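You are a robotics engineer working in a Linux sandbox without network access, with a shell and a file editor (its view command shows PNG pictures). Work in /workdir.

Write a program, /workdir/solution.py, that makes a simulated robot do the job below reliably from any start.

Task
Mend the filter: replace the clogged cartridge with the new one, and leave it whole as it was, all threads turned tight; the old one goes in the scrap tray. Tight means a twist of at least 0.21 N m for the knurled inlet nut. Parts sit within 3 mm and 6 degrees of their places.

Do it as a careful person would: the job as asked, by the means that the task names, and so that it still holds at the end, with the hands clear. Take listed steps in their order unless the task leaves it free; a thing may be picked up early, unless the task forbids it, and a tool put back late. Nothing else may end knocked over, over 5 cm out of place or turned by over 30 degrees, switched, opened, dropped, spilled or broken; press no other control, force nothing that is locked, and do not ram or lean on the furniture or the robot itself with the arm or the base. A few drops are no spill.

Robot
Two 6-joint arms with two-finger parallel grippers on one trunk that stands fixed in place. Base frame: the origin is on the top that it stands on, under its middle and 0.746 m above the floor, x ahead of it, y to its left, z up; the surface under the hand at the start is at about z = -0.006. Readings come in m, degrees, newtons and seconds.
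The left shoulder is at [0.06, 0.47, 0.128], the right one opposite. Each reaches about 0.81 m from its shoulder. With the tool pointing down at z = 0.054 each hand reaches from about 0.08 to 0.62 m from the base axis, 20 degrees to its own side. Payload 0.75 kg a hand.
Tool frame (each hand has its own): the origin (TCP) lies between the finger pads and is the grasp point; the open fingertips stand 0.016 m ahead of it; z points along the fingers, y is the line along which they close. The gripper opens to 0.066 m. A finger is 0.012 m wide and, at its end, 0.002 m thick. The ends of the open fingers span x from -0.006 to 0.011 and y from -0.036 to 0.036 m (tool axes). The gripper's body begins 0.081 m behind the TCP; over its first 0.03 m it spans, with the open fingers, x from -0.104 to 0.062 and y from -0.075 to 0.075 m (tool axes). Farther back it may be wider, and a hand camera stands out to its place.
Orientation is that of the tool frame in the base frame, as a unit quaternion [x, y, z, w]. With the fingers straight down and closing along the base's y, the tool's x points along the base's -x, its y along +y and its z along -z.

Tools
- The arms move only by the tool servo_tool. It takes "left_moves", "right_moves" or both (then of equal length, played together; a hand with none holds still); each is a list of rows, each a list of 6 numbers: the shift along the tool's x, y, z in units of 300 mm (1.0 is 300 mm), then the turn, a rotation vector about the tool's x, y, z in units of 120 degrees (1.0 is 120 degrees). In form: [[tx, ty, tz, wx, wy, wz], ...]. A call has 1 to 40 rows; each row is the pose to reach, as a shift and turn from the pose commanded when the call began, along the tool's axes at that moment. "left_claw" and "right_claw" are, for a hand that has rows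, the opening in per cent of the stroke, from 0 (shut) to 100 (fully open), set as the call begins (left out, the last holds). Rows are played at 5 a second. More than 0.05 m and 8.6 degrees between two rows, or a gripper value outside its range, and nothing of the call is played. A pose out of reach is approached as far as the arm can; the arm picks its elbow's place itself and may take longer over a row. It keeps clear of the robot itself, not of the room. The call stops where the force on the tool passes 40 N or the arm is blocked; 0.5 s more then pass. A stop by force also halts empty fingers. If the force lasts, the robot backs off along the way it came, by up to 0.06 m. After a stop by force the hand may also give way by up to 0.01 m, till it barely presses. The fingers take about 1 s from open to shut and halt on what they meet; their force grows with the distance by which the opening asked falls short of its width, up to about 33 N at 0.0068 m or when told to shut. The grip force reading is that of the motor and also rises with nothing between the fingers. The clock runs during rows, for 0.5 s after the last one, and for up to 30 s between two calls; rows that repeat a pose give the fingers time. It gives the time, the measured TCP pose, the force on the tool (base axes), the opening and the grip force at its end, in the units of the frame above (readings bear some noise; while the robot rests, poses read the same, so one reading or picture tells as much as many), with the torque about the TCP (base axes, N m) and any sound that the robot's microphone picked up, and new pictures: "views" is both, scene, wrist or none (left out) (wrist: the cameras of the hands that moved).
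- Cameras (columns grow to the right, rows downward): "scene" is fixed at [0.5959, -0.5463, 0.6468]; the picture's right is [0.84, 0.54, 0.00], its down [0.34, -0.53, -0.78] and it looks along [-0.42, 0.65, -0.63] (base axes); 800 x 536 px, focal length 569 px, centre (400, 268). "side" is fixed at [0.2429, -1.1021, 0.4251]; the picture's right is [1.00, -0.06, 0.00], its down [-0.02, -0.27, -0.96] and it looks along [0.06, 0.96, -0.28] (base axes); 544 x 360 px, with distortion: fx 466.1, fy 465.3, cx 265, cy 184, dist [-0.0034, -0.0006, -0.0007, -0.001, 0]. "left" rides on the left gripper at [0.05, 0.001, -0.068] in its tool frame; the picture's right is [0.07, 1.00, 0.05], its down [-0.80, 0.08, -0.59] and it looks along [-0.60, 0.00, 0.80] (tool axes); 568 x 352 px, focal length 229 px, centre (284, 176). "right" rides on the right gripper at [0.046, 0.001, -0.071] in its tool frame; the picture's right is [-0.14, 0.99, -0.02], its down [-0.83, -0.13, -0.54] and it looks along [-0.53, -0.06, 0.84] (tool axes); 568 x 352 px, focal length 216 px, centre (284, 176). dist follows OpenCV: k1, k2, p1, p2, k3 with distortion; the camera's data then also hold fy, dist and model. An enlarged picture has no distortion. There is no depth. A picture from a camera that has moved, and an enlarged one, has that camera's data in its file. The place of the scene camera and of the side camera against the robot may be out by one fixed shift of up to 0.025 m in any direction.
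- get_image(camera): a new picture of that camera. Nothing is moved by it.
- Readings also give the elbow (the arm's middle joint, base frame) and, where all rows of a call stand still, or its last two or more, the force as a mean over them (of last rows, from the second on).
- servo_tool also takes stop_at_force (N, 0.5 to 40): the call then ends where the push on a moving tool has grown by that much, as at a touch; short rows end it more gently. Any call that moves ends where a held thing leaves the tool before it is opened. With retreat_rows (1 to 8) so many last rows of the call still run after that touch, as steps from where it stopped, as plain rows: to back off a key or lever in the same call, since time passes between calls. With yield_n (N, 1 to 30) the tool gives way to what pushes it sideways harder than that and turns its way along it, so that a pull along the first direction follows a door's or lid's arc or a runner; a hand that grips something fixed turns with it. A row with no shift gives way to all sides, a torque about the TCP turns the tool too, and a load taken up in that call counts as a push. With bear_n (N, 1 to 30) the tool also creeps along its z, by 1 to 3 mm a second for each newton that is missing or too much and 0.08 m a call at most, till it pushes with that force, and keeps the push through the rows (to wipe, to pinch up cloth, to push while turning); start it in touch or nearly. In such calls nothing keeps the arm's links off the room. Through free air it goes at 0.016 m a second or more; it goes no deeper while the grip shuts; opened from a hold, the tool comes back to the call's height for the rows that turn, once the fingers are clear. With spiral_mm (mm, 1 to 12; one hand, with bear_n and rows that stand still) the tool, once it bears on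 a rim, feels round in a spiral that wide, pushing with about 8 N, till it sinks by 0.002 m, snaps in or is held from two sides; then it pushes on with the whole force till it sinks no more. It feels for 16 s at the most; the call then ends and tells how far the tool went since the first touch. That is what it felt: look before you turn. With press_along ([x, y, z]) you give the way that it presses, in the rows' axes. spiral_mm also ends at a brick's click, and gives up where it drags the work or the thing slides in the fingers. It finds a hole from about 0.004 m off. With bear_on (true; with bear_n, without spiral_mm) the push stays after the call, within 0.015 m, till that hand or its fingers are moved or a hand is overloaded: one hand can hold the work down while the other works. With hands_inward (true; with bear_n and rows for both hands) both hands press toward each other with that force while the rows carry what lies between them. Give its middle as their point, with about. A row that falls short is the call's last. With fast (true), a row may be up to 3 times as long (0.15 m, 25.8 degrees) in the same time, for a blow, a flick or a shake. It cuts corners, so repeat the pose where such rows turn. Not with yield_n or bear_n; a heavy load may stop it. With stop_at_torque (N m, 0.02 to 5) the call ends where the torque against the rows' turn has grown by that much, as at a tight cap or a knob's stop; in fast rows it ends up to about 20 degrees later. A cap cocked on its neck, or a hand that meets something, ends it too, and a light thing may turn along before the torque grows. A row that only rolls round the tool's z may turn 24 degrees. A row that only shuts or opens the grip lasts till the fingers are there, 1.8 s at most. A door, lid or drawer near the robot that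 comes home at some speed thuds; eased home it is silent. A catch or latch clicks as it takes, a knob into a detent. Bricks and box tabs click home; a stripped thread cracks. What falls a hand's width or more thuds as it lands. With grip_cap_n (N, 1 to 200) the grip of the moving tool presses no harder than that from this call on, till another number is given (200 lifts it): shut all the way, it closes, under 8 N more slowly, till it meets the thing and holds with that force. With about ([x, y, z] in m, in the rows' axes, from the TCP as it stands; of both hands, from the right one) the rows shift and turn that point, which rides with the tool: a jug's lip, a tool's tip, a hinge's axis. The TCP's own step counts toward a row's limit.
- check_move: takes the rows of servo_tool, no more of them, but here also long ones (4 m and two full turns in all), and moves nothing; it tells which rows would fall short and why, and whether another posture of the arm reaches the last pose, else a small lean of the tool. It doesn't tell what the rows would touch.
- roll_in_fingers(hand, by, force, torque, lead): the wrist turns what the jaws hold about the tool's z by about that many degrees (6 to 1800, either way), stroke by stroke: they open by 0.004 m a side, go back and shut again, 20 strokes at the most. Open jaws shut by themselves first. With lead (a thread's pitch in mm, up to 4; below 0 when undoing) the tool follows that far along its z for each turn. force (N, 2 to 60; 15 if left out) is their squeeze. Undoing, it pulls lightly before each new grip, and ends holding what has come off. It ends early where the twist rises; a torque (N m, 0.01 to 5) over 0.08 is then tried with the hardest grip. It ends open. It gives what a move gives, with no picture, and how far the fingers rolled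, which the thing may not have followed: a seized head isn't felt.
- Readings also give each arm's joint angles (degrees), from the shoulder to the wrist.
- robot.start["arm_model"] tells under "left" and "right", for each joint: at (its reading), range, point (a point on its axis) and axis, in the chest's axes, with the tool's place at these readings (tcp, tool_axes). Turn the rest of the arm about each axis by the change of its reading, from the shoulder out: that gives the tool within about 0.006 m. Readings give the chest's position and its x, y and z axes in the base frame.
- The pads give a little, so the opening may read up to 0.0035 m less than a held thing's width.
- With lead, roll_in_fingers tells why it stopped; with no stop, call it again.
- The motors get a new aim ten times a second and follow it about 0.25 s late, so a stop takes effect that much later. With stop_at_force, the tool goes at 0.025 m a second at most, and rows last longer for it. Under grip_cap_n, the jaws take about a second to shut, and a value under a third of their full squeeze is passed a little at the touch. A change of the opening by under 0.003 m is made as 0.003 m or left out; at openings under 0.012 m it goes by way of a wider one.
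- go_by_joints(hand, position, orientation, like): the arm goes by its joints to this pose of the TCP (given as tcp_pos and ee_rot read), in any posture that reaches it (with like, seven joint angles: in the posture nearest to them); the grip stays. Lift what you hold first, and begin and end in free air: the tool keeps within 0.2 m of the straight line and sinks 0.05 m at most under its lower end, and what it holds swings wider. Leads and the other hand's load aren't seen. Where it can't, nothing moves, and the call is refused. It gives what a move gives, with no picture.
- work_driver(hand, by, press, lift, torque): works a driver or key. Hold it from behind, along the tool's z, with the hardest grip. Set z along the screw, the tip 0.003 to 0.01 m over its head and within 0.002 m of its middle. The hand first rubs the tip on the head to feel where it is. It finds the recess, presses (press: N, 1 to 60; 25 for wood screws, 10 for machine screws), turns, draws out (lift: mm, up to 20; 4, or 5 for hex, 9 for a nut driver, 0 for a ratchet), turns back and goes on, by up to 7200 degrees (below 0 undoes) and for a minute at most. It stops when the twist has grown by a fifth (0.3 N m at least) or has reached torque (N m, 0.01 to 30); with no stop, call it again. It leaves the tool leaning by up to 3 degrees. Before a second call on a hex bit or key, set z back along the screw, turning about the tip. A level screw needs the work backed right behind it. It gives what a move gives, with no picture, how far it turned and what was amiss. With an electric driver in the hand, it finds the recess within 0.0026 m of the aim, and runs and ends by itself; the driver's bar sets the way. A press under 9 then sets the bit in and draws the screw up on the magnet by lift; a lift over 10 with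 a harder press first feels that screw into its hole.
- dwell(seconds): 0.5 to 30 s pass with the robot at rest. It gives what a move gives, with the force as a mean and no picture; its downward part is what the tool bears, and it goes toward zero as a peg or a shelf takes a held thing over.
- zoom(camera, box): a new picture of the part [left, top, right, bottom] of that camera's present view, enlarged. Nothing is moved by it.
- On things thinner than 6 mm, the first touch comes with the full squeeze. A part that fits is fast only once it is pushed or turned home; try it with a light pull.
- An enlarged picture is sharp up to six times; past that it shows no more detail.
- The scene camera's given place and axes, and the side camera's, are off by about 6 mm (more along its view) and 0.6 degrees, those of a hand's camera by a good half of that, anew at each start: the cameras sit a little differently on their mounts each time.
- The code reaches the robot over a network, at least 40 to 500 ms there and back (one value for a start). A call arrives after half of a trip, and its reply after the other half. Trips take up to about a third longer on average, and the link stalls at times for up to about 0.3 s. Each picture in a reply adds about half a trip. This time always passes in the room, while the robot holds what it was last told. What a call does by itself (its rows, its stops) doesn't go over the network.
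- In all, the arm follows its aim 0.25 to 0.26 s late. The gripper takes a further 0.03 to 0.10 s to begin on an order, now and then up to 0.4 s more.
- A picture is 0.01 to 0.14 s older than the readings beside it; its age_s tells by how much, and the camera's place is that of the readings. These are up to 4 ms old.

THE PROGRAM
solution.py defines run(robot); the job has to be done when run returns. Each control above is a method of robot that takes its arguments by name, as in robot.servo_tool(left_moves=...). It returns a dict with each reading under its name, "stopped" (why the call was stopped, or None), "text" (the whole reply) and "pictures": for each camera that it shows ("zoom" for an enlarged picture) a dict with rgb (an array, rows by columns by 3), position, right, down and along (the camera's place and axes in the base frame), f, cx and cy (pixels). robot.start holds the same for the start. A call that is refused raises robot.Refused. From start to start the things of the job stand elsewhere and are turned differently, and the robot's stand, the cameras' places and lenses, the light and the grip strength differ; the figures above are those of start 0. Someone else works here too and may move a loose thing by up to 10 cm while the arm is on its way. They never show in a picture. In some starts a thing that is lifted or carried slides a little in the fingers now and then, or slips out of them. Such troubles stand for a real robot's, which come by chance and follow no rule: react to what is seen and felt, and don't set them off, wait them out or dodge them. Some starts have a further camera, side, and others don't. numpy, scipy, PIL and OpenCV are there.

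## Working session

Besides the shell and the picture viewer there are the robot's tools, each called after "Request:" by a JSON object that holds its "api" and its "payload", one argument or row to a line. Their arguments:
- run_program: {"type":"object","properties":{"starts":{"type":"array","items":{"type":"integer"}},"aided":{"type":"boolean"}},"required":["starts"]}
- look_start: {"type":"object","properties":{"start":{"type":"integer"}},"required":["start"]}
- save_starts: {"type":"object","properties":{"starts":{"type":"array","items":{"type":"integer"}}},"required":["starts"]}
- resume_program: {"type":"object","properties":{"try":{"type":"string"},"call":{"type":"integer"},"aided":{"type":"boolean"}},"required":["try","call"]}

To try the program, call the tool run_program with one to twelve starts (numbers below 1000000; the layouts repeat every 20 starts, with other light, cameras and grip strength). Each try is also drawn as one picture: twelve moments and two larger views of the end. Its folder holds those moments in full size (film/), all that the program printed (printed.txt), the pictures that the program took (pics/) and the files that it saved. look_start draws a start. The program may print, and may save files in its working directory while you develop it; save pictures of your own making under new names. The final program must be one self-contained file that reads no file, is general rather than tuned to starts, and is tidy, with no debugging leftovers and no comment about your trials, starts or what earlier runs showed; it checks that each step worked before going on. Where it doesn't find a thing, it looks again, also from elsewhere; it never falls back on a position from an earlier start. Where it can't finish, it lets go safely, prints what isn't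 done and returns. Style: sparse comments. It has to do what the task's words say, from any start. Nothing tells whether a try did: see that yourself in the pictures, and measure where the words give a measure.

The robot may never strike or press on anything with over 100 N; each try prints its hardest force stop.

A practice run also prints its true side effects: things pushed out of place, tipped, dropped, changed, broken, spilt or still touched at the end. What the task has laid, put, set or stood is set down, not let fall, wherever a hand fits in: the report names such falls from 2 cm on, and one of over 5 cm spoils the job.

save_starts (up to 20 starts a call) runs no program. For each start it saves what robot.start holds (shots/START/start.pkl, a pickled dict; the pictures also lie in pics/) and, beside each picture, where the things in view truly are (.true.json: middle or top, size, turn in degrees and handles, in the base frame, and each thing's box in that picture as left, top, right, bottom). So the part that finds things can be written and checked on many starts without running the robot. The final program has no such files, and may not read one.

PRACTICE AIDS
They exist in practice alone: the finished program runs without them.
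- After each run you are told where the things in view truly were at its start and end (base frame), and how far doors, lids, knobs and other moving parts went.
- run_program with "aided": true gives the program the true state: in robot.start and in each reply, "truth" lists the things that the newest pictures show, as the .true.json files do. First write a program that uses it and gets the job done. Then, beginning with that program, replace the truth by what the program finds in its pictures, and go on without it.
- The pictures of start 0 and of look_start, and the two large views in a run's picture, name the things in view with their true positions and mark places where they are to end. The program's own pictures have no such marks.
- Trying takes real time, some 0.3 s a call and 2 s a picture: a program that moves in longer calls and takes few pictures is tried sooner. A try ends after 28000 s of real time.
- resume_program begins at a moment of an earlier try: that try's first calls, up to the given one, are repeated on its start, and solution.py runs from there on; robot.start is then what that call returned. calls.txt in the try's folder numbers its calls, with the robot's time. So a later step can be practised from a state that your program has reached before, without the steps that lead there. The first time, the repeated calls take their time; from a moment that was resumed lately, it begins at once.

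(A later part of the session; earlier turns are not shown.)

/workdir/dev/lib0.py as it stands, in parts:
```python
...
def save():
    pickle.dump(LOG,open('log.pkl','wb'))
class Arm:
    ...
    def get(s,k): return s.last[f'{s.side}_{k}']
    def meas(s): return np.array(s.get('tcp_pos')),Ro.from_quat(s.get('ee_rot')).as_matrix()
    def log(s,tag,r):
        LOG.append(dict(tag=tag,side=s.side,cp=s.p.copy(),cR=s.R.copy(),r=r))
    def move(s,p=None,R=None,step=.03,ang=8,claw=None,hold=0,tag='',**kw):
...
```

Request:
{"api": "run_program", "payload": {
  "starts": [5],
  "aided": true
}}

```text
start 5: the program ran to its end; ended at 105 s after 51 calls; force stops 0; side effects: none; picture: runs/003_start5/film.png
truly, at the start (base frame, m): new cartridge middle [0.34, 0.252, 0.012], turned 150.0 degrees; filter shell middle [0.281, 0.135, 0.084], turned -94.0 degrees; knurled inlet nut middle [0.281, 0.135, 0.141], turned -31.0 degrees; scrap top [0.26, -0.021, 0.004], turned -160.0 degrees
truly, at the end (base frame, m): new cartridge middle [0.34, 0.252, 0.012], turned 150.0 degrees; filter shell middle [0.281, 0.135, 0.084], turned -94.0 degrees; knurled inlet nut middle [0.281, 0.135, 0.141], turned -31.0 degrees; scrap top [0.26, -0.021, 0.004], turned -160.0 degrees; scrap tray middle [0.26, -0.021, 0.011], turned -160.0 degrees; leaflet middle [0.492, -0.018, 0.133], turned -91.0 degrees
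 t=64.0 p [0.2095 0.145  0.2767] err mm [-44.3  60.7 -23. ] deg [-2.7 -6.9 14. ] F [-1.0, 5.5, -3.8] T [-0.18, -0.04, 0.0] w 0.0661 0.0 
34 t=65.9 p [0.2284 0.1444 0.1891] err mm [-34.2  58.3 -24.4] deg [-1.8 -6.7 14.8] F [2.5, -6.4, 0.9] T [0.11, 0.1, 0.08] w 0.0661 0.0 
35 t=68.5 p [0.1552 0.3119 0.2581] err mm [-83.1  50.6 -35.3] deg [-3.1 -7.  14.8] F [1.3, -3.3, 2.5] T [-0.17, -0.09, 0.0] w 0.0661 0.0 
36 t=71.1 p [0.2185 0.13   0.2183] err mm [-32.8  61.7 -20.9] deg [-2.3 -7.  13.9] F [-1.2, 4.7, -1.7] T [0.18, 0.0, -0.02] w 0.0661 0.1 
37 t=73.9 p [0.1128 0.2773 0.2391] err mm [-77.3  35.9 -39.6] deg [-2.7 -7.1 14.4] F [-0.8, -3.2, 1.9] T [-0.15, 0.13, -0.02] w 0.0661 0.0 
38 t=76.9 p [0.2013 0.0582 0.2232] err mm [-19.   55.6 -21.8] deg [-2.2 -6.7 14. ] F [-1.1, 4.8, -1.2] T [0.15, 0.09, 0.06] w 0.0661 0.0 
39 t=79.0 p [0.2129 0.0714 0.1875] err mm [-15.6  51.9 -21.6] deg [-2.7 -7.1 14.4] F [1.2, -3.8, 0.1] T [-0.11, -0.08, -0.01] w 0.0661 0.2 
40 t=82.0 p [0.1246 0.3162 0.198 ] err mm [-79.3  36.5 -38.5] deg [-3.  -7.1 14.2] F [1.1, -3.0, 2.8] T [-0.07, -0.03, 0.03] w 0.0661 0.1 
41 t=84.0 p [0.1478 0.3321 0.2104] err mm [-85.   48.  -39.6] deg [-2.7 -7.1 14.1] F [-2.0, 1.0, -2.1] T [-0.05, -0.19, 0.02] w 0.0661 0.1 
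42 t=86.6 p [0.2457 0.1817 0.2552] err mm [-48.2  70.7 -20.6] deg [-2.7 -6.9 14.2] F [-2.0, 4.3, -3.6] T [-0.17, -0.05, -0.03] w 0.0661 0.1 
43 t=88.8 p [0.1627 0.2533 0.2386] err mm [-67.1  46.2 -32.5] deg [-2.8 -6.7 14.4] F [1.4, -3.2, 3.4] T [0.11, 0.08, -0.03] w 0.0661 0.1 
44 t=91.0 p [0.2095 0.3458 0.1747] err mm [-81.8  57.  -26.8] deg [-3.7 -6.9 14.3] F [0.9, -0.4, 0.1] T [-0.15, -0.04, 0.0] w 0.0661 0.1 
45 t=93.3 p [0.1097 0.3305 0.2435] err mm [-88.2  40.1 -45.5] deg [-2.6 -7.1 14.3] F [0.7, -0.9, -2.4] T [-0.14, 0.12, -0.07] w 0.0661 0.0 
46 t=95.3 p [0.1964 0.3297 0.1929] err mm [-79.8  56.5 -33.7] deg [-2.7 -6.7 14.5] F [-2.5, 2.2, -2.2] T [0.18, 0.06, 0.01] w 0.0661 0.0 
47 t=97.9 p [0.1204 0.249  0.2225] err mm [-64.5  42.8 -38.9] deg [-2.8 -7.1 14.1] F [1.6, 3.3, -3.1] T [-0.12, 0.07, -0.03] w 0.0661 0.1 
48 t=99.9 p [0.2165 0.1932 0.268 ] err mm [-54.5  63.7 -24.9] deg [-2.9 -6.9 14.1] F [-0.4, 4.0, -3.1] T [-0.13, -0.07, -0.08] w 0.0661 0.0 
49 t=102.3 p [0.178  0.1513 0.2673] err mm [-43.3  50.7 -29.3] deg [-1.9 -6.9 14.5] F [1.1, -5.9, 4.0] T [0.16, 0.1, 0.05] w 0.0661 0.0 
50 t=104.5 p [0.2661 0.0962 0.198 ] err mm [-20.5  67.1 -14.5] deg [-2.6 -6.9 14.5] F [-3.1, 5.2, -2.7] T [-0.07, -0.13, -0.01] w 0.0661 0.1
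```

```bash
cd /workdir; ls runs runs/003*; cat runs/003*/printed.txt | cut -c1-200 | head -55
```

```text
runs:
002_start5
003_start5

runs/003_start5:
calls.txt
film
film.png
log.pkl
pics
printed.txt
solution.py
clock: 2.5
left_tcp_pos: [0.2562, 0.1323, 0.2961]
left_ee_rot: [0.003, 1.0, 0.003, -0.003]
left_contact_force: [-3.8, 5.8, -5.1]
left_mean force: [-2.68, 5.11, -4.39]
left_ft_torque: [-0.19, -0.04, 0.0]
left_gripper_width: 0.0661
left_grip_force: 0.1
left_joint angles: [59.8, 8.5, 0.0, 66.1, 0.2, 105.9, 59.5]
left_elbow: [0.1119, 0.3812, 0.4161]
right_tcp_pos: [0.3007, -0.4693, 0.3248]
right_ee_rot: [0.0, 1.0, 0.001, -0.005]
right_contact_force: [0.4, 0.6, 0.9]
right_mean force: [0.11, -0.04, 0.41]
right_ft_torque: [-0.02, 0.02, -0.02]
right_gripper_width: 0.0661
right_grip_force: 0.1
right_joint angles: [0.1, -19.1, 0.0, 91.0, 0.2, 108.8, 0.1]
right_elbow: [0.0179, -0.4699, 0.4307]
left joints allow a turn about the tool's z of: [230.0, -110.0]
chest position: [0.0001, 0.0001, 0.1279]
chest axes: [[1.0, 0.0, 0.0], [0.0, 1.0, 0.0], [0.0, 0.0, 1.0]] dict_keys(['stopped', 'text', 'clock', 'left_tcp_pos', 'left_ee_rot', 'left_contact_force', 'left_mean force', 'left_ft_torque', 'left_g
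0 t=2.5 p [0.2562 0.1323 0.2961] err mm [-3.8  2.3 -3.9] deg [ 0.3  0.3 -0.3] F [-3.8, 5.8, -5.1] T [-0.19, -0.04, 0.0] w 0.0661 0.1 
1 t=4.0 p [0.258  0.1298 0.2506] err mm [-2.  -0.2 -9.4] deg [ 1.3  0.9 -0.2] F [3.5, -6.1, 3.3] T [0.1, 0.11, 0.01] w 0.0661 0.2 
2 t=5.7 p [0.2583 0.1304 0.2104] err mm [-1.7  0.4 -9.6] deg [ 1.3  0.9 -0.2] F [3.2, -6.9, 2.9] T [0.14, 0.12, -0.01] w 0.0661 0.1 
3 t=7.4 p [0.2576 0.1307 0.2507] err mm [-2.4  0.7 -9.3] deg [ 1.   0.8 -0.2] F [-1.8, 2.7, -3.2] T [-0.15, -0.08, 0.0] w 0.0661 0.1 
4 t=9.0 p [0.2576 0.1307 0.2947] err mm [-2.4  0.7 -5.3] deg [ 0.5  0.5 -0.3] F [-3.0, 6.1, -4.4] T [-0.14, -0.11, 0.01] w 0.0661 0.1 
5 t=10.8 p [0.2592 0.0688 0.2651] err mm [-0.8 -1.2 -4.9] deg [ 0.8  0.6 -0.3] F [-3.8, 7.5, -4.2] T [0.02, 0.04, -0.01] w 0.0661 0.0 
6 t=12.2 p [0.2588 0.0103 0.2675] err mm [-1.2  0.3 -2.5] deg [ 0.2  0.2 -0.2] F [-1.2, 3.4, -0.2] T [-0.07, -0.04, -0.01] w 0.0661 0.1 
7 t=14.2 p [0.2593 0.0703 0.2567] err mm [ -0.7   0.3 -13.3] deg [ 1.6  1.  -0.1] F [4.8, -9.1, 3.4] T [0.11, 0.08, 0.01] w 0.0661 0.0 
8 t=15.8 p [0.2579 0.1303 0.2587] err mm [ -2.1   0.3 -11.3] deg [ 1.4  1.  -0.1] F [3.2, -6.8, 2.7] T [0.12, 0.07, -0.02] w 0.0661 0.1 
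9 t=17.4 p [0.2599 0.1913 0.2624] err mm [-0.1  1.3 -7.6] deg [ 1.   0.9 -0.2] F [3.3, -4.7, 2.0] T [0.11, 0.07, 0.01] w 0.0661 0.1 
10 t=19.1 p [0.2608 0.253  0.2634] err mm [ 0.8  3.  -6.6] deg [ 0.8  0.9 -0.1] F [3.3, -3.2, 3.6] T [0.1, 0.1, 0.0] w 0.0661 0.1 
11 t=20.7 p [0.2601 0.193  0.2642] err mm [ 0.1  3.  -5.8] deg [ 0.5  0.5 -0.3] F [-2.9, 4.3, -4.3] T [-0.1, -0.11, 0.0] w 0.0661 0.1 
12 t=22.3 p [0.2593 0.1356 0.2638] err mm [-0.7  5.6 -6.2] deg [ 0.6  0.5 -0.3] F [-3.1, 5.5, -3.3] T [-0.15, -0.09, 0.01] w 0.0661 0.0 
13 t=23.9 p [0.2209 0.1327 0.2611] err mm [ 0.9  2.7 -8.9] deg [ 1.3  0.8 -0.3] F [2.4, -6.5, 3.2] T [0.14, 0.1, 0.03] w 0.0661 0.0 
14 t=25.5 p [0.1803 0.1329 0.2627] err mm [ 0.3  2.9 -7.3] deg [ 1.3  0.6 -0.3] F [1.3, -6.1, 4.2] T [0.1, 0.09, -0.03] w 0.0661 0.1 
15 t=27.1 p [0.2167 0.1344 0.2666] err mm [-3.3  4.4 -3.4] deg [ 0.5  0.3 -0.2] F [-2.0, 4.4, -3.4] T [-0.18, -0.03, 0.01] w 0.0661 0.1 
16 t=28.8 p [0.2566 0.1336 0.2672] err mm [-3.4  3.6 -2.8] deg [ 0.6  0.5 -0.1] F [-2.3, 5.4, -3.0] T [-0.12, -0.05, 0.03] w 0.0661 0.1 
17 t=30.4 p [0.2968 0.133  0.2648] err mm [-3.2  3.  -5.2] deg [ 0.6  0.6 -0.1] F [-5.0, 5.5, -4.8] T [-0.16, -0.06, 0.03] w 0.0661 0.1 
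18 t=32.0 p [0.2601 0.1333 0.2599] err mm [  0.1   3.3 -10.1] deg [ 1.3  0.9 -0.2] F [3.7, -6.7, 3.6] T [0.11, 0.11, 0.0] w 0.0661 0.0 
19 t=33.8 p [0.2592 0.1333 0.2599] err mm [ -0.8   3.3 -10.1] deg [1.4 0.9 0.1] F [-1.1, 1.6, -3.1] T [-0.18, -0.01, 0.0] w 0.0661 0.1 
20 t=35.6 p [0.2593 0.1329 0.2608] err mm [-0.7  2.9 -9.2] deg [1.3 0.9 0. ] F [-1.5, 1.9, -3.1] T [-0.17, -0.07, -0.02] w 0.0661 0.0 
21 t=37.5 p [0.2594 0.133  0.2608] err mm [-0.6  3.  -9.2] deg [1.3 0.8 0.3] F [-0.1, 1.2, -2.2] T [-0.13, 0.0, 0.02] w 0.0661 0.1 
22 t=39.4 p [0.2594 0.133  0.2608] err mm [-0.6  3.  -9.2] deg [ 1.3  0.9 -0.3] F [1.8, -2.3, 0.4] T [0.02, -0.03, 0.0] w 0.0661 0.1 
23 t=41.2 p [0.2595 0.133  0.2608] err mm [-0.5  3.  -9.2] deg [ 1.3  0.9 -0.5] F [-1.4, 1.5, -2.4] T [-0.06, -0.09, 0.01] w 0.0661 0.1 
24 t=43.1 p [0.2597 0.1329 0.2616] err mm [-0.3  2.9 -8.4] deg [ 1.3  0.9 -0.3] F [-1.9, 1.0, -4.1] T [-0.15, -0.13, -0.01] w 0.0661 0.1 
25 t=44.9 p [0.2597 0.1329 0.2616] err mm [-0.3  2.9 -8.4] deg [ 1.2  0.9 -0.5] F [0.7, -0.4, 0.7] T [0.15, 0.0, -0.02] w 0.0661 0.1 
26 t=46.8 p [0.2598 0.1328 0.2615] err mm [-0.2  2.8 -8.5] deg [ 1.3  0.8 -0.2] F [2.8, -3.4, 2.1] T [0.21, 0.06, 0.02] w 0.0661 0.1 
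27 t=48.6 p [0.2596 0.1327 0.2615] err mm [-0.4  2.7 -8.5] deg [1.3 0.8 0.2] F [0.1, -1.5, 0.0] T [0.06, 0.12, 0.01] w 0.0661 0.0 
28 t=50.4 p [0.2596 0.1327 0.2615] err mm [-0.4  2.7 -8.5] deg [1.3 0.8 0. ] F [0.7, -0.4, -0.9] T [0.09, 0.15, -0.03] w 0.0661 0.0 
29 t=52.9 p [0.2547 0.0493 0.1977] err mm [-1.7  4.9 -6.4] deg [0.5 0.2 0.4] F [-3.9, 9.5, -3.0] T [-0.11, -0.1, 0.02] w 0.0661 0.0 
30 t=56.1 p [0.2522 0.2067 0.2472] err mm [-0.6  1.4 -7.2] deg [ 0.7  0.6 -0.5] F [2.1, -5.1, 2.7] T [-0.17, 0.02, -0.04] w 0.0661 0.0 
31 t=58.4 p [0.2731 0.0304 0.2622] err mm [ -9.8  68.6 -10.8] deg [-2.7 -6.9 14.6] F [-2.2, 5.1, -1.7] T [-0.11, -0.1, 0.03] w 0.0661 0.1 
32 t=61.0 p [0.1864 0.1422 0.1735] err mm [-29.6  44.3 -29.3] deg [-1.9 -6.8 14.4] F [2.8, -6.0, 1.6] T [0.19, 0.01, -0.01] w 0.0661 0.1 
```

```bash
cd /workdir && python3 -c "
import pickle
L=pickle.load(open('runs/003_start5/log.pkl','rb'))
print(L[31]['r']['text']); print(L[31]['r'].keys())
from PIL import Image
W=Image.new('RGB',(568*3,352*3))
for j,i in enumerate([0,2,6,10,14,21,26,29,35]):
    W.paste(Image.fromarray(L[i]['r']['pictures']['left']['rgb']),(568*(j%3),352*(j//3)))
W.save('pics/a.png')
"
```

```text
clock: 58.4
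left_tcp_pos: [0.2731, 0.0304, 0.2622]
left_ee_rot: [0.144, 0.986, 0.079, 0.037]
left_contact_force: [-2.2, 5.1, -1.7]
left_ft_torque: [-0.11, -0.1, 0.03]
left_gripper_width: 0.0661
left_grip_force: 0.1
left_joint angles: [67.5, 43.5, 0.0, 15.6, -10.3, 126.1, 45.2]
left_elbow: [0.156, 0.2389, 0.305]
left hand out of reach, approached as far as the arm can: row 7 (row 7: joint 5 at its end (1 is at the shoulder); short by 0.013 m and 3.0 degrees)
right_tcp_pos: [0.3007, -0.4693, 0.3247]
right_ee_rot: [0.0, 1.0, 0.001, -0.005]
right_contact_force: [0.1, -0.9, 1.3]
right_ft_torque: [-0.04, 0.06, 0.0]
right_gripper_width: 0.0661
right_grip_force: 0.1
right_joint angles: [0.1, -19.1, 0.0, 91.0, 0.2, 108.8, 0.1]
right_elbow: [0.0179, -0.4699, 0.4307]
left joints allow a turn about the tool's z of: [220.0, -130.0]
chest position: [0.0001, 0.0001, 0.1279]
chest axes: [[1.0, 0.0, 0.0], [0.0, 1.0, 0.0], [0.0, 0.0, 1.0]]
dict_keys(['stopped', 'text', 'clock', 'left_tcp_pos', 'left_ee_rot', 'left_contact_force', 'left_ft_torque', 'left_gripper_width', 'left_grip_force', 'left_joint angles', 'left_elbow', 'left hand out of reach, approached as far as the arm can', 'right_tcp_pos', 'right_ee_rot', 'right_contact_force', 'right_ft_torque', 'right_gripper_width', 'right_grip_force', 'right_joint angles', 'right_elbow', "left joints allow a turn about the tool's z of", 'chest position', 'chest axes', 'truth', 'pictures'])
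```

View /workdir/pics/a.png

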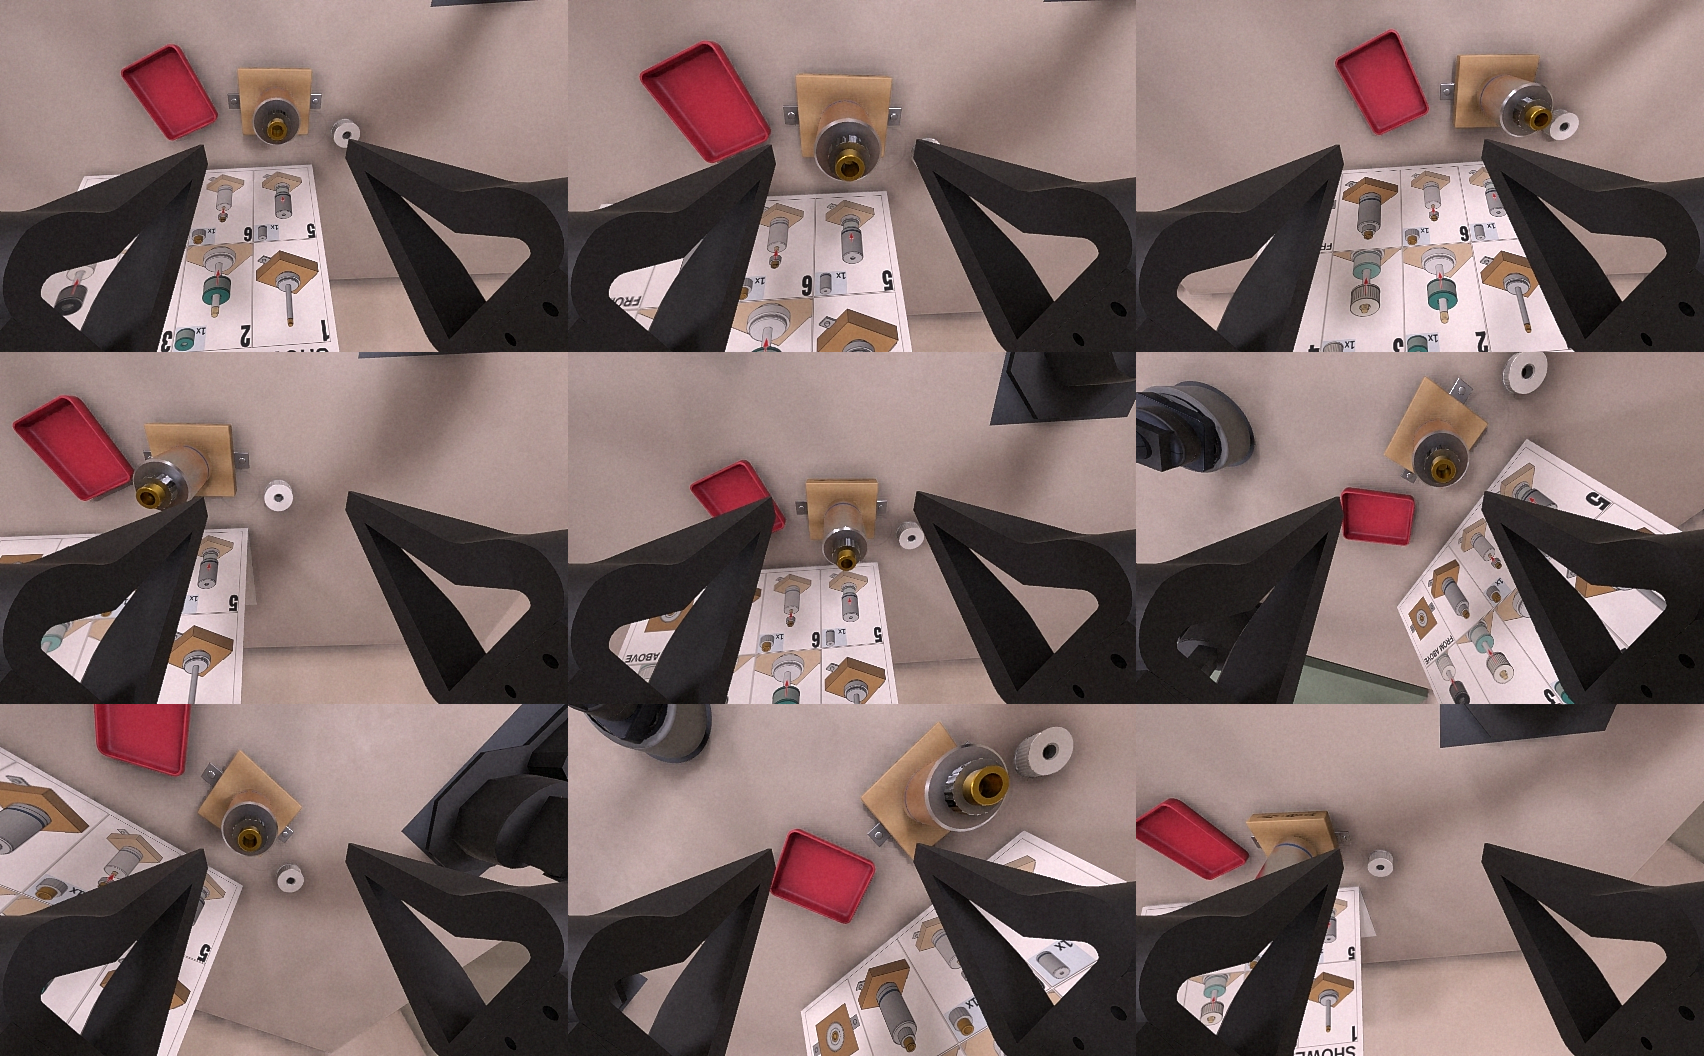

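```bash
cd /workdir && cat > dev/sfm.py <<'EOF'
import pickle,numpy as np,cv2,sys
from scipy.spatial.transform import Rotation as Ro
from scipy.optimize import least_squares
import scipy.sparse as sp, scipy.sparse.linalg as spl
np.set_printoptions(precision=3,suppress=True,linewidth=200)
def camR(c):
    return Ro.from_matrix(np.stack([c['right'],c['down'],c['along']],1)).as_matrix()
def fingermask(cams):
    g=np.stack([cv2.cvtColor(c['rgb'],cv2.COLOR_RGB2GRAY) for c in cams]).astype(float)
    m=np.percentile(g,85,axis=0)<0.55*np.median(np.percentile(g,85,axis=0)[:120])
    return cv2.dilate(m.astype(np.uint8),np.ones((9,9)))==0
def tracks(cams):
    mask=fingermask(cams)
    sift=cv2.SIFT_create(contrastThreshold=0.02,enable_precise_upscale=True)
    F=[]
    for c in cams:
        g=cv2.cvtColor(c['rgb'],cv2.COLOR_RGB2GRAY)
        k,d=sift.detectAndCompute(g,mask.astype(np.uint8))
        ok=[i for i in range(len(k)) if k[i].size<12]
        d=d[ok]; d=np.sqrt(d/d.sum(1,keepdims=True))
        F.append((np.array([k[i].pt for i in ok])+.5,d))
    par={}
    def find(a):
        while par.setdefault(a,a)!=a:
            par[a]=par[par[a]]; a=par[a]
        return a
    bf=cv2.BFMatcher()
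    c=cams[0];K=np.array([[c['f'],0,c['cx']],[0,c['f'],c['cy']],[0,0,1]])
    for i in range(len(cams)):
        for j in range(i):
            m=[a for a,b in bf.knnMatch(F[i][1],F[j][1],k=2) if a.distance<.7*b.distance]
            if len(m)<20: continue
            a=F[i][0][[x.queryIdx for x in m]];b=F[j][0][[x.trainIdx for x in m]]
            E,inl=cv2.findEssentialMat(a,b,K,cv2.RANSAC,.999,.7)
            if inl is None or inl.sum()<18: continue
            for x,o in zip(m,inl[:,0]):
                if o: par[find((i,x.queryIdx))]=find((j,x.trainIdx))
    G={}
    for a in list(par): G.setdefault(find(a),[]).append(a)
    T=[]
    for g in G.values():
        ims=[a[0] for a in g]
        g=[a for a in g if ims.count(a[0])==1]
        if len(g)>=4: T.append([(i,F[i][0][k]) for i,k in g])
    return T
def tri(obs,Rs,ps,c):
    A=np.zeros((3,3));b=np.zeros(3)
    for i,uv in obs:
        d=Rs[i]@np.array([(uv[0]-c['cx'])/c['f'],(uv[1]-c['cy'])/c['f'],1]);d/=np.linalg.norm(d)
        M=np.eye(3)-np.outer(d,d);A+=M+1e-3*np.eye(3);b+=M@ps[i]+1e-3*(ps[i]+.3*d)
    return np.linalg.solve(A,b)
def skew(v):
    S=np.zeros(v.shape[:-1]+(3,3));S[...,0,1]=-v[...,2];S[...,0,2]=v[...,1];S[...,1,0]=v[...,2];S[...,1,2]=-v[...,0];S[...,2,0]=-v[...,1];S[...,2,1]=v[...,0];return S
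def ba(cams,T,known=()):
    c=cams[0];n=len(cams)
    R0=np.stack([camR(k) for k in cams]);p0=np.stack([k['position'] for k in cams])
    Rs=R0.copy();ps=p0.copy()
    X=np.stack([tri(t,Rs,ps,c) for t in T]);m=len(X)
    ci=np.array([i for t in T for i,_ in t]);pi=np.array([k for k,t in enumerate(T) for _ in t]);uv=np.array([u for t in T for _,u in t])
    N=len(ci)
    for it in range(40):
        Y=np.einsum('nji,nj->ni',Rs[ci],X[pi]-ps[ci]); z=np.maximum(Y[:,2],.02)
        r=c['f']*Y[:,:2]/z[:,None]+[c['cx'],c['cy']]-uv
        s=max(.5,20*.7**it)
        w=1/np.sqrt(1+(r**2).sum(1)/s**2)*(Y[:,2]>.02)/.3
        D=np.zeros((N,2,3));D[:,0,0]=D[:,1,1]=c['f']/z;D[:,:,2]=-c['f']*Y[:,:2]/z[:,None]**2
        D*=w[:,None,None]
        JX=D@Rs[ci].transpose(0,2,1);JR=D@skew(Y)
        vals=np.concatenate([JR,-JX,JX],2)
        cols=np.concatenate([ci[:,None]*6+np.arange(6),6*n+pi[:,None]*3+np.arange(3)],1)
        J=sp.csr_matrix((vals.ravel(),(np.repeat(np.arange(2*N),9),np.repeat(cols[:,None,:],2,1).ravel())),shape=(2*N,6*n+3*m))
        pr=np.concatenate([np.tile(np.r_[[1/.1**2]*3,[1/.005**2]*3],n),np.full(3*m,1.)])
        e=np.concatenate([np.c_[Ro.from_matrix(R0.transpose(0,2,1)@Rs).as_rotvec(),ps-p0].ravel(),np.zeros(3*m)])
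        for k,P in known:
            pr[6*n+3*k:6*n+3*k+3]=1/.0002**2 if it>8 else 1/.01**2; e[6*n+3*k:6*n+3*k+3]=X[k]-P
        H=(J.T@J); H=H+sp.diags(pr+H.diagonal()*(1e-4 if it<10 else 1e-9))
        dx=-spl.spsolve(H.tocsc(),J.T@(r*w[:,None]).ravel()+pr*e)
        d=dx[:6*n].reshape(n,6);Rs=Rs@Ro.from_rotvec(d[:,:3]).as_matrix();ps=ps+d[:,3:];X=X+dx[6*n:].reshape(m,3)
    en=np.linalg.norm(r,axis=1)
    print('pts',m,'obs',N,'med',np.median(en),'inl',(en<1.5).mean())
    for k,P in known: print('known',(X[k]-P)*1e3,np.median(en[pi==k]),(pi==k).sum())
    return Rs,ps,X,np.bincount(ci[en<1.5],minlength=n)
if __name__=='__main__':
    d=sys.argv[1]
    L=pickle.load(open(d+'/log.pkl','rb'))
    for side in('left','right'):
        Ls=[l for l in L if side in l['r']['pictures']]
        if not Ls: continue
        cams=[l['r']['pictures'][side] for l in Ls]
        T=tracks(cams)
        Rs,ps,X,cnt=ba(cams,T)
        pickle.dump((Rs,ps,X,cnt,T),open(d+f'/ba_{side}.pkl','wb'))
        for i,(l,c) in enumerate(zip(Ls,cams)):
            print(i,cnt[i],np.array(l['r'][side+'_joint angles'])[[0,1,3,4,5,6]],((ps[i]-c['position'])*1e3).round(1),Ro.from_matrix(Rs[i]@camR(c).T).as_rotvec(degrees=True).round(2))
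EOF
time python3 dev/sfm.py runs/003_start5
```

```text
pts 286 obs 2726 med 0.3283240684415538 inl 0.8019075568598679
0 68 [ 59.8   8.5  66.1   0.2 105.9  59.5] [-1.7 -0.3 -0.2] [-0.69  1.67 -2.51]
1 78 [59.7  8.  75.5  0.2 98.  59.5] [ 0.6 -0.8  1.5] [-0.65  1.98 -1.75]
2 63 [59.7  7.6 83.8  0.2 90.2 59.4] [ 2.1 -0.1  2.5] [-0.66  2.05 -1.22]
3 74 [59.7  7.6 76.1  0.2 97.6 59.5] [ 0.4 -0.7  1.2] [-0.69  1.93 -1.73]
4 65 [ 59.7   9.   65.6   0.2 106.1  59.4] [-0.7 -0.1  0.1] [-0.76  1.82 -2.53]
5 66 [ 63.5  20.6  54.5   0.2 105.9  63.2] [ 0.7  2.3 -1.7] [-0.45  1.78 -2.53]
6 56 [ 66.6  43.2  14.2   0.1 122.8  66.4] [5.  4.7 2. ] [-0.56  1.59 -3.4 ]
7 79 [ 63.4  20.6  56.3   0.2 105.1  63.4] [4.  1.7 1.3] [-0.41  2.51 -2.32]
8 81 [59.7  8.3 73.7  0.2 99.8 59.6] [-0.6 -0.4  0.4] [-0.76  1.82 -1.89]
9 34 [54.3 -1.8 85.7  0.2 97.6 54.1] [-2.1 -1.3  1.5] [-1.26  1.47 -1.92]
10 21 [ 47.1 -10.9  95.4   0.2  96.8  46.9] [-4.  -2.8  3.7] [-1.71  1.04 -1.92]
11 35 [54.  -2.6 86.2  0.2 97.1 53.7] [-0.7 -3.3  3.4] [-0.95  1.82 -1.81]
12 79 [59.1  6.9 74.5  0.2 99.4 58.9] [-0.4 -0.8  1.2] [-0.74  1.9  -1.94]
13 70 [64.4  4.2 78.6  0.2 98.7 64.1] [ 0.4  0.4 -0.6] [-0.51  2.03 -2.07]
14 47 [70.2  1.  82.2  0.2 98.1 70. ] [-2.  -4.3 -5. ] [ 0.37  1.62 -1.6 ]
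15 61 [64.9  3.1 78.9  0.2 98.7 64.7] [ 1.6 -0.7  1.1] [-0.39  2.37 -2.04]
16 76 [ 59.6   7.1  73.6   0.2 100.1  59.5] [ 0.1 -0.9  1.5] [-0.65  1.98 -1.98]
17 50 [ 54.8  11.8  67.6   0.2 101.4  54.8] [-0.5  0.4  1.6] [-1.02  1.59 -2.11]
18 74 [59.2  7.9 73.9  0.2 99.8 59. ] [ 0.3 -0.4  1.5] [-0.81  1.99 -1.91]
19 69 [ 59.3   7.9  73.8   0.2 100.   39.4] [-0.2 -0.3  0.4] [-0.88  1.9  -2.  ]
20 55 [ 59.3   7.9  73.7   0.2 100.   19.2] [-0.5 -0.7  0.3] [-0.9   1.94 -2.  ]
21 19 [ 59.3   7.9  73.7   0.1 100.   -0.5] [-2.  -0.5 -1.4] [-0.94  1.82 -2.02]
22 58 [ 59.3   7.9  73.7   0.1 100.   19. ] [-0.1 -0.9 -0.1] [-0.92  2.01 -2.01]
23 68 [ 59.3   7.9  73.7   0.1 100.   38.8] [-0.4 -1.2  0.3] [-0.83  1.89 -1.91]
24 67 [ 59.3   7.9  73.6   0.1 100.1  59. ] [ 0.  -1.4  1.8] [-0.67  2.02 -1.86]
25 47 [ 59.3   7.9  73.6   0.1 100.1  78.8] [-0.  -0.2  1.4] [-0.63  1.9  -1.94]
26 18 [ 59.3   7.9  73.6   0.1 100.   99. ] [ 0.9 -1.5  2. ] [-0.42  2.16 -1.79]
27 40 [ 59.4   7.9  73.6   0.1 100.   79.5] [-1.6 -0.5  0.5] [-0.61  1.63 -1.9 ]
28 72 [ 59.4   7.9  73.6   0.1 100.   59.4] [-0.3 -0.7  0.9] [-0.72  1.85 -1.9 ]
29 0 [ 62.3  32.9  48.8   7.1 111.8  20.7] [0. 0. 0.] [0. 0. 0.]
30 0 [ 66.8  -7.5  97.5 -21.3  90.6  91.1] [0. 0. 0.] [0. 0. 0.]
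31 57 [ 67.5  43.5  15.6 -10.3 126.1  45.2] [3.1 2.7 0.1] [-0.67  1.41 -3.17]
32 23 [ 71.1  -0.3 101.   -3.9  79.8  50.8] [ 1.3 -0.3 -3.8] [ 0.12  1.62 -0.52]
33 0 [ 67.4   0.3  80.5  -3.7  99.1 109.4] [0. 0. 0.] [0. 0. 0.]
34 0 [ 70.8  -2.1 101.5 -15.6  75.6  98. ] [0. 0. 0.] [0. 0. 0.]
35 16 [ 75.5 -36.9 118.  -15.3  94.9  70.5] [-3.  -0.6 -0.4] [ 0.78  2.42 -2.47]
36 18 [ 66.1  -7.2 101.5  -2.1  69.9 101.4] [ 0.5  2.7 -1. ] [ 0.03  1.05 -1.  ]
37 22 [ 95.  -22.9 114.4 -20.9 103.3  81.4] [-2.7  0.7 -3.3] [ 2.79  3.24 -1.34]
38 54 [ 82.6   5.3  89.  -26.8  74.4 115.8] [ 3.5  4.6 -3.8] [ 2.38  2.57 -0.58]
39 35 [69.8  4.7 93.1 -1.8 68.9 82.5] [ 2.6  1.2 -4.1] [ 0.29  0.86 -0.26]
40 0 [ 59.8 -37.4 128.5   6.2  88.8  36.6] [0. 0. 0.] [0. 0. 0.]
41 0 [ 47.7 -36.5 125.9   8.1  93.   48.5] [0. 0. 0.] [0. 0. 0.]
42 40 [55.6 -5.9 91.8  2.7 89.8 61.8] [-1.2 -0.4  2. ] [-1.14  1.3  -1.83]
43 0 [ 61.1 -35.4 121.6   4.5  74.6  98.8] [0. 0. 0.] [0. 0. 0.]
44 0 [ 39.6 -22.1 123.4   0.1  90.9  73.9] [0. 0. 0.] [0. 0. 0.]
45 0 [ 97.2 -43.3 124.8 -19.8  98.6 125.3] [0. 0. 0.] [0. 0. 0.]
46 0 [ 35.6 -33.  127.3  10.1  83.8  43.9] [0. 0. 0.] [0. 0. 0.]
47 55 [ 95.3 -20.5 115.8 -24.   95.2  67.5] [-1.8 -0.6 -2.5] [ 3.    3.19 -0.77]
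48 75 [ 75.4  -6.1  93.  -24.3  98.5  48.1] [-2.1 -1.4 -2.4] [ 1.4   3.23 -1.47]
49 36 [ 80.7 -12.5  99.1 -19.2  81.4  92.8] [-0.2  4.9 -4.4] [ 1.67  2.02 -2.  ]
50 65 [64.1 10.2 83.  -6.5 82.6 55.8] [1.7 1.8 0.5] [-0.02  2.07 -1.04]
real	0m7.132s
user	0m7.608s
sys	0m0.513s
```

```bash
cd /workdir && cat > dev/fit1.py <<'EOF'
import sys; sys.path.insert(0,'dev')
from sfm import *
J6=[0,1,3,4,5,6]
class Kin:
    def __init__(s,m):
        s.q0=np.radians(np.array(m['at'])[J6]);s.P=np.array(m['point'])[J6]+[0,0,.128];s.A=np.array(m['axis'])[J6];s.A/=np.linalg.norm(s.A,axis=1)[:,None]
        s.p=np.array(m['tcp'])+[0,0,.128];s.R=Ro.from_matrix(np.array(m['tool_axes']).T).as_matrix()
    def fk(s,q):
        q=np.atleast_2d(q);n=len(q);R=np.tile(np.eye(3),(n,1,1));t=np.zeros((n,3));Ps=[];As=[]
        for j in range(6):
            Ps.append(R@s.P[j]+t);As.append(R@s.A[j])
            r=Ro.from_rotvec((q[:,j]-s.q0[j])[:,None]*s.A[j]).as_matrix()
            t=t+np.einsum('nij,nj->ni',R,s.P[j]-r@s.P[j]);R=R@r
        return R@s.p+t,R@s.R,np.stack(Ps,1),np.stack(As,1)
    def tau(s,q):
        p,R,P,A=s.fk(q)
        ms=[(1,.8,P[:,1]*.3+P[:,2]*.7),(2,.32,P[:,2]*.5+P[:,3]*.5),(3,.41,P[:,3]*.5+P[:,4]*.5),(4,.12,P[:,4]*.5+P[:,5]*.5),(5,.6,p+R@np.array([.005,0,-.09]))]
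        T=np.zeros((len(p),6))
        for k,m,c in ms:
            for j in range(k+1):
                T[:,j]+=np.einsum('ni,ni->n',np.cross(c-P[:,j],[0,0,-9.81*m]),A[:,j])
        return T
if __name__=='__main__':
    d=sys.argv[1];side=sys.argv[2];st=int(d.split('start')[1])
    L=[l for l in pickle.load(open(d+'/log.pkl','rb')) if side in l['r']['pictures']]
    K=Kin(pickle.load(open(f'shots/{st}/start.pkl','rb'))['arm_model'][side])
    q=np.radians([np.array(l['r'][side+'_joint angles'])[J6] for l in L])
    pm=np.array([l['r'][side+'_tcp_pos'] for l in L]);Rm=Ro.from_quat([l['r'][side+'_ee_rot'] for l in L]).as_matrix()
    p,R,P,A=K.fk(q)
    print('fk err',np.abs(p-pm).max(0),np.abs(Ro.from_matrix(R@Rm.transpose(0,2,1)).as_rotvec(degrees=True)).max(0))
    cams=[l['r']['pictures'][side] for l in L];c=cams[0]
    Rc=np.stack([camR(k) for k in cams]);pc=np.stack([k['position'] for k in cams])
    Rs,ps,X,cnt,T=pickle.load(open(d+f'/ba_{side}.pkl','rb'))
    ok=cnt>25
    tau=K.tau(q)
    def model(x):
        dq=x[:6]+x[6:12]*tau
        p2,R2,_,_=K.fk(q+dq)
        D=R2@R.transpose(0,2,1)
        Rt=D@Rc;pt=p2+np.einsum('nij,nj->ni',D,pc-p)
        pt=pt+Rt@x[12:15];Rt=Rt@Ro.from_rotvec(x[15:18]).as_matrix()
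        G=Ro.from_rotvec(x[18:21]).as_matrix();m=ps.mean(0)
        pb=(ps-m)@G.T*(1+x[24])+m+x[21:24];Rb=G@Rs
        er=Ro.from_matrix(Rb@Rt.transpose(0,2,1)).as_rotvec()
        return er,pb-pt+(Rb-Rt)@np.array([0,.06,.25])
    for comp in(1e-6,.02):
        sig=np.r_[[.06]*6,[comp]*6,[.003]*3,[.006]*3,[1]*7]
        def res(x):
            er,ep=model(x)
            return np.r_[er[ok].ravel()/.003,ep[ok].ravel()/.0005,x/sig]
        r=least_squares(res,np.zeros(25),x_scale=sig,loss='soft_l1');x=r.x
        sd=np.sqrt(np.diag(np.linalg.inv(r.jac.T@r.jac)))
        print('cost',r.cost,'off',np.degrees(x[:6]),np.degrees(sd[:6]),'\ncomp',np.degrees(x[6:12]),np.degrees(sd[6:12]),'\nmount',x[12:15]*1e3,np.degrees(x[15:18]),'G',np.degrees(x[18:21]),x[21:])
    er,ep=model(x)
    for i in np.where(ok)[0]: print(i,cnt[i],np.degrees(er[i]).round(2),(ep[i]*1e3).round(1),tau[i].round(2))
EOF
python3 dev/fit1.py runs/003_start5 left
```

```text
fk err [0.001 0.    0.001] [0.116 0.122 0.167]
cost 87.93925454250333 off [-0.037 -0.663  0.559  4.222 -0.021 -3.063] [3.059 0.236 0.181 0.102 0.197 0.373] 
comp [ 0. -0.  0. -0.  0. -0.] [0. 0. 0. 0. 0. 0.] 
mount [-1.301  2.946 -2.609] [-0.225 -0.118 -0.045] G [-1.75   1.45  -1.716] [-0.008  0.001  0.008  0.014]
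cost 80.77103087396266 off [-0.057 -0.456 -3.132  4.214  0.083 -3.039] [3.114 0.388 0.935 0.112 0.211 0.37 ] 
comp [-0.    -0.021  0.99   0.001 -0.984 -0.073] [1.146 0.03  0.254 0.545 0.633 1.144] 
mount [-1.621  2.775 -2.523] [-0.202 -0.105 -0.029] G [-1.837  1.4   -1.687] [-0.008  0.     0.008  0.017]
0 68 [ 0.02 -0.06 -0.05] [-0.7  0.3 -0.6] [ 0.    5.33  3.29 -0.03 -0.02  0.  ]
1 78 [0.09 0.07 0.06] [ 0.1 -0.2  0.2] [ 0.    5.37  3.38 -0.03 -0.03  0.  ]
2 63 [0.09 0.1  0.01] [ 0.4 -0.2  0.4] [ 0.    5.35  3.4  -0.03 -0.03  0.  ]
3 74 [0.04 0.02 0.07] [ 0.1 -0.2  0. ] [ 0.    5.33  3.39 -0.03 -0.03  0.  ]
4 65 [-0.03  0.09 -0.07] [-0.2  0.3 -0.9] [ 0.    5.38  3.29 -0.03 -0.02  0.  ]
5 66 [ 0.07 -0.14 -0.1 ] [-0.6  0.5 -1.4] [ 0.    6.48  3.3  -0.03 -0.03  0.  ]
6 56 [-0.06  0.28  0.22] [0.1 0.4 0.8] [ 0.    7.79  2.88 -0.02 -0.01  0.  ]
7 79 [ 0.17  0.51 -0.06] [ 0.4  0.3 -0.6] [ 0.    6.49  3.31 -0.03 -0.04  0.  ]
8 81 [-0.01 -0.09  0.04] [-0.5 -0.1 -0.4] [ 0.    5.38  3.37 -0.03 -0.04  0.  ]
9 34 [-0.24 -0.21 -0.11] [ 0.2 -0.2  0.1] [ 0.    4.37  3.38 -0.03 -0.04  0.  ]
11 35 [ 0.09  0.18 -0.  ] [ 0.6 -0.6  0.8] [ 0.    4.3   3.39 -0.03 -0.03  0.  ]
12 79 [0.02 0.07 0.02] [-0.4 -0.2 -0.1] [ 0.    5.25  3.37 -0.03 -0.02  0.  ]
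13 70 [-0.08 -0.09 -0.2 ] [ 0.2  0.3 -0.4] [ 0.    4.99  3.38 -0.03 -0.03  0.  ]
14 47 [ 0.4  -0.7   0.23] [-0.9 -1.2 -1.6] [ 0.    4.67  3.39 -0.03 -0.03  0.  ]
15 61 [ 0.01  0.29 -0.14] [ 0.4 -0.1  0.3] [ 0.    4.88  3.38 -0.03 -0.02  0.  ]
16 76 [0.09 0.13 0.03] [-0.1 -0.1  0.1] [ 0.    5.27  3.37 -0.03 -0.02  0.  ]
17 50 [-0.01 -0.01  0.01] [ 0.1  0.2 -0.5] [ 0.    5.71  3.35 -0.03 -0.03  0.  ]
18 74 [-0.03  0.12  0.03] [ 0.  -0.1 -0. ] [ 0.    5.35  3.37 -0.03 -0.03  0.  ]
19 69 [-0.06 -0.04 -0.05] [ 0.   0.2 -0.4] [ 0.    5.34  3.36 -0.02 -0.04  0.  ]
20 55 [-0.03 -0.06 -0.04] [ 0.1  0.4 -0.1] [ 0.    5.33  3.35 -0.01 -0.05  0.  ]
22 58 [-0.06  0.01 -0.06] [ 0.3  0.1 -0.5] [ 0.    5.33  3.35 -0.01 -0.05  0.  ]
23 68 [-0.01 -0.04  0.05] [-0.1 -0.3 -0.5] [ 0.    5.34  3.36 -0.02 -0.04  0.  ]
24 67 [0.11 0.14 0.1 ] [-0.4 -0.4  0.4] [ 0.    5.34  3.37 -0.03 -0.03  0.  ]
25 47 [0.06 0.04 0.02] [-0.1 -0.1  0.2] [ 0.    5.35  3.38 -0.03 -0.03  0.  ]
27 40 [ 0.06 -0.23  0.07] [-0.9 -0.3  0.3] [ 0.    5.35  3.38 -0.03 -0.02  0.  ]
28 72 [ 0.03 -0.04  0.06] [-0.2 -0.1 -0.1] [ 0.    5.34  3.37 -0.03 -0.03  0.  ]
31 57 [-0.52 -0.48  0.36] [ 0.4 -1.3  2.1] [ 0.    7.79  2.86  0.07 -0.08  0.  ]
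38 54 [0.01 0.47 0.04] [-0.6  0.3  2.5] [ 0.    5.3   3.58  0.28  0.13 -0.01]
39 35 [-0.04 -0.68  0.39] [ 0.3 -0.5 -0.1] [ 0.    5.22  3.57 -0.01  0.16 -0.01]
42 40 [-0.29 -0.12 -0.21] [ 0.5 -0.   0.8] [ 0.    4.03  3.47 -0.06  0.04 -0.  ]
47 55 [-0.03  0.03 -0.14] [-0.3  0.4 -0.2] [ 0.    2.32  3.29  0.26 -0.13  0.01]
48 75 [-0.01  0.11 -0.16] [-0.1  0.2  0.1] [ 0.    3.88  3.34  0.27 -0.08  0.01]
49 36 [-0.25 -0.05 -0.64] [1.1 1.9 1.1] [ 0.    3.45  3.58  0.2   0.14 -0.01]
50 65 [0.03 0.05 0.04] [0.  0.3 0.3] [0.   5.67 3.47 0.06 0.03 0.  ]
```

```bash
cd /workdir && cat >> dev/lib0.py <<'EOF'
J6=[0,1,3,4,5,6]
class Kin:
    def __init__(s,m):
        s.q0=np.radians(np.array(m['at'])[J6]);s.P=np.array(m['point'])[J6]+[0,0,.128];s.A=np.array(m['axis'])[J6];s.A/=np.linalg.norm(s.A,axis=1)[:,None]
        s.p=np.array(m['tcp'])+[0,0,.128];s.R=Ro.from_matrix(np.array(m['tool_axes']).T).as_matrix()
    def fk(s,q):
        R=np.eye(3);t=np.zeros(3);Ps=[];As=[]
        rs=Ro.from_rotvec((q-s.q0)[:,None]*s.A).as_matrix()
        for j in range(6):
            Ps.append(R@s.P[j]+t);As.append(R@s.A[j])
            t=t+R@(s.P[j]-rs[j]@s.P[j]);R=R@rs[j]
        p=R@s.p+t;As=np.array(As)
        return p,R@s.R,np.c_[np.cross(As,p-np.array(Ps)),As].T
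    def ik(s,p,R,q):
        q=q.copy()
        for i in range(30):
            a,B,J=s.fk(q);e=np.r_[p-a,Ro.from_matrix(R@B.T).as_rotvec()]
            if np.abs(e).max()<1e-7: break
            d=np.linalg.solve(J.T@J+1e-8*np.eye(6),J.T@e);q+=d*min(1,.4/np.abs(d).max())
        return q
EOF
cat > dev/x2.py <<'EOF'
def run(robot):
    a=Arm(robot,'left');K=Kin(robot.start['arm_model']['left'])
    def sh(t):
        q=np.radians(np.array(a.get('joint angles'))[J6]);qm=K.ik(*a.meas(),q);qc=K.ik(a.p,a.R,q)
        tau=K.fk(q)[2].T@np.r_[a.get('contact_force'),a.get('ft_torque')]
        print(t,a.last['clock'],np.degrees(qm).round(2),np.degrees(qc-qm).round(2),tau.round(2))
    a.p=np.array([.24,.26,.25]);a.last=robot.go_by_joints(hand='left',position=list(a.p),orientation=[0,1,0,0]);sh('j')
    print(a.last['text'])
    for i in range(3):
        a.last=robot.dwell(seconds=2);sh('dwell')
    for z in np.arange(.23,.04,-.02):
        a.move([.24,.26,z]);sh(f'{z:.2f}')
    for i in range(2):
        a.last=robot.dwell(seconds=5);sh('dwell')
    a.move([.24,.26,.15]);sh('up')
    q=K.ik(a.p,a.R,np.radians(np.array(a.get('joint angles'))[J6]))
    for d in [2]+[.3]*2+[-.3]*8+[.15]*12:
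        q=q+np.radians(d);p,R,_=K.fk(q);a.move(p,R);sh(d)
EOF
cat dev/lib0.py dev/x2.py > solution.py
```

```text
(no output)
```

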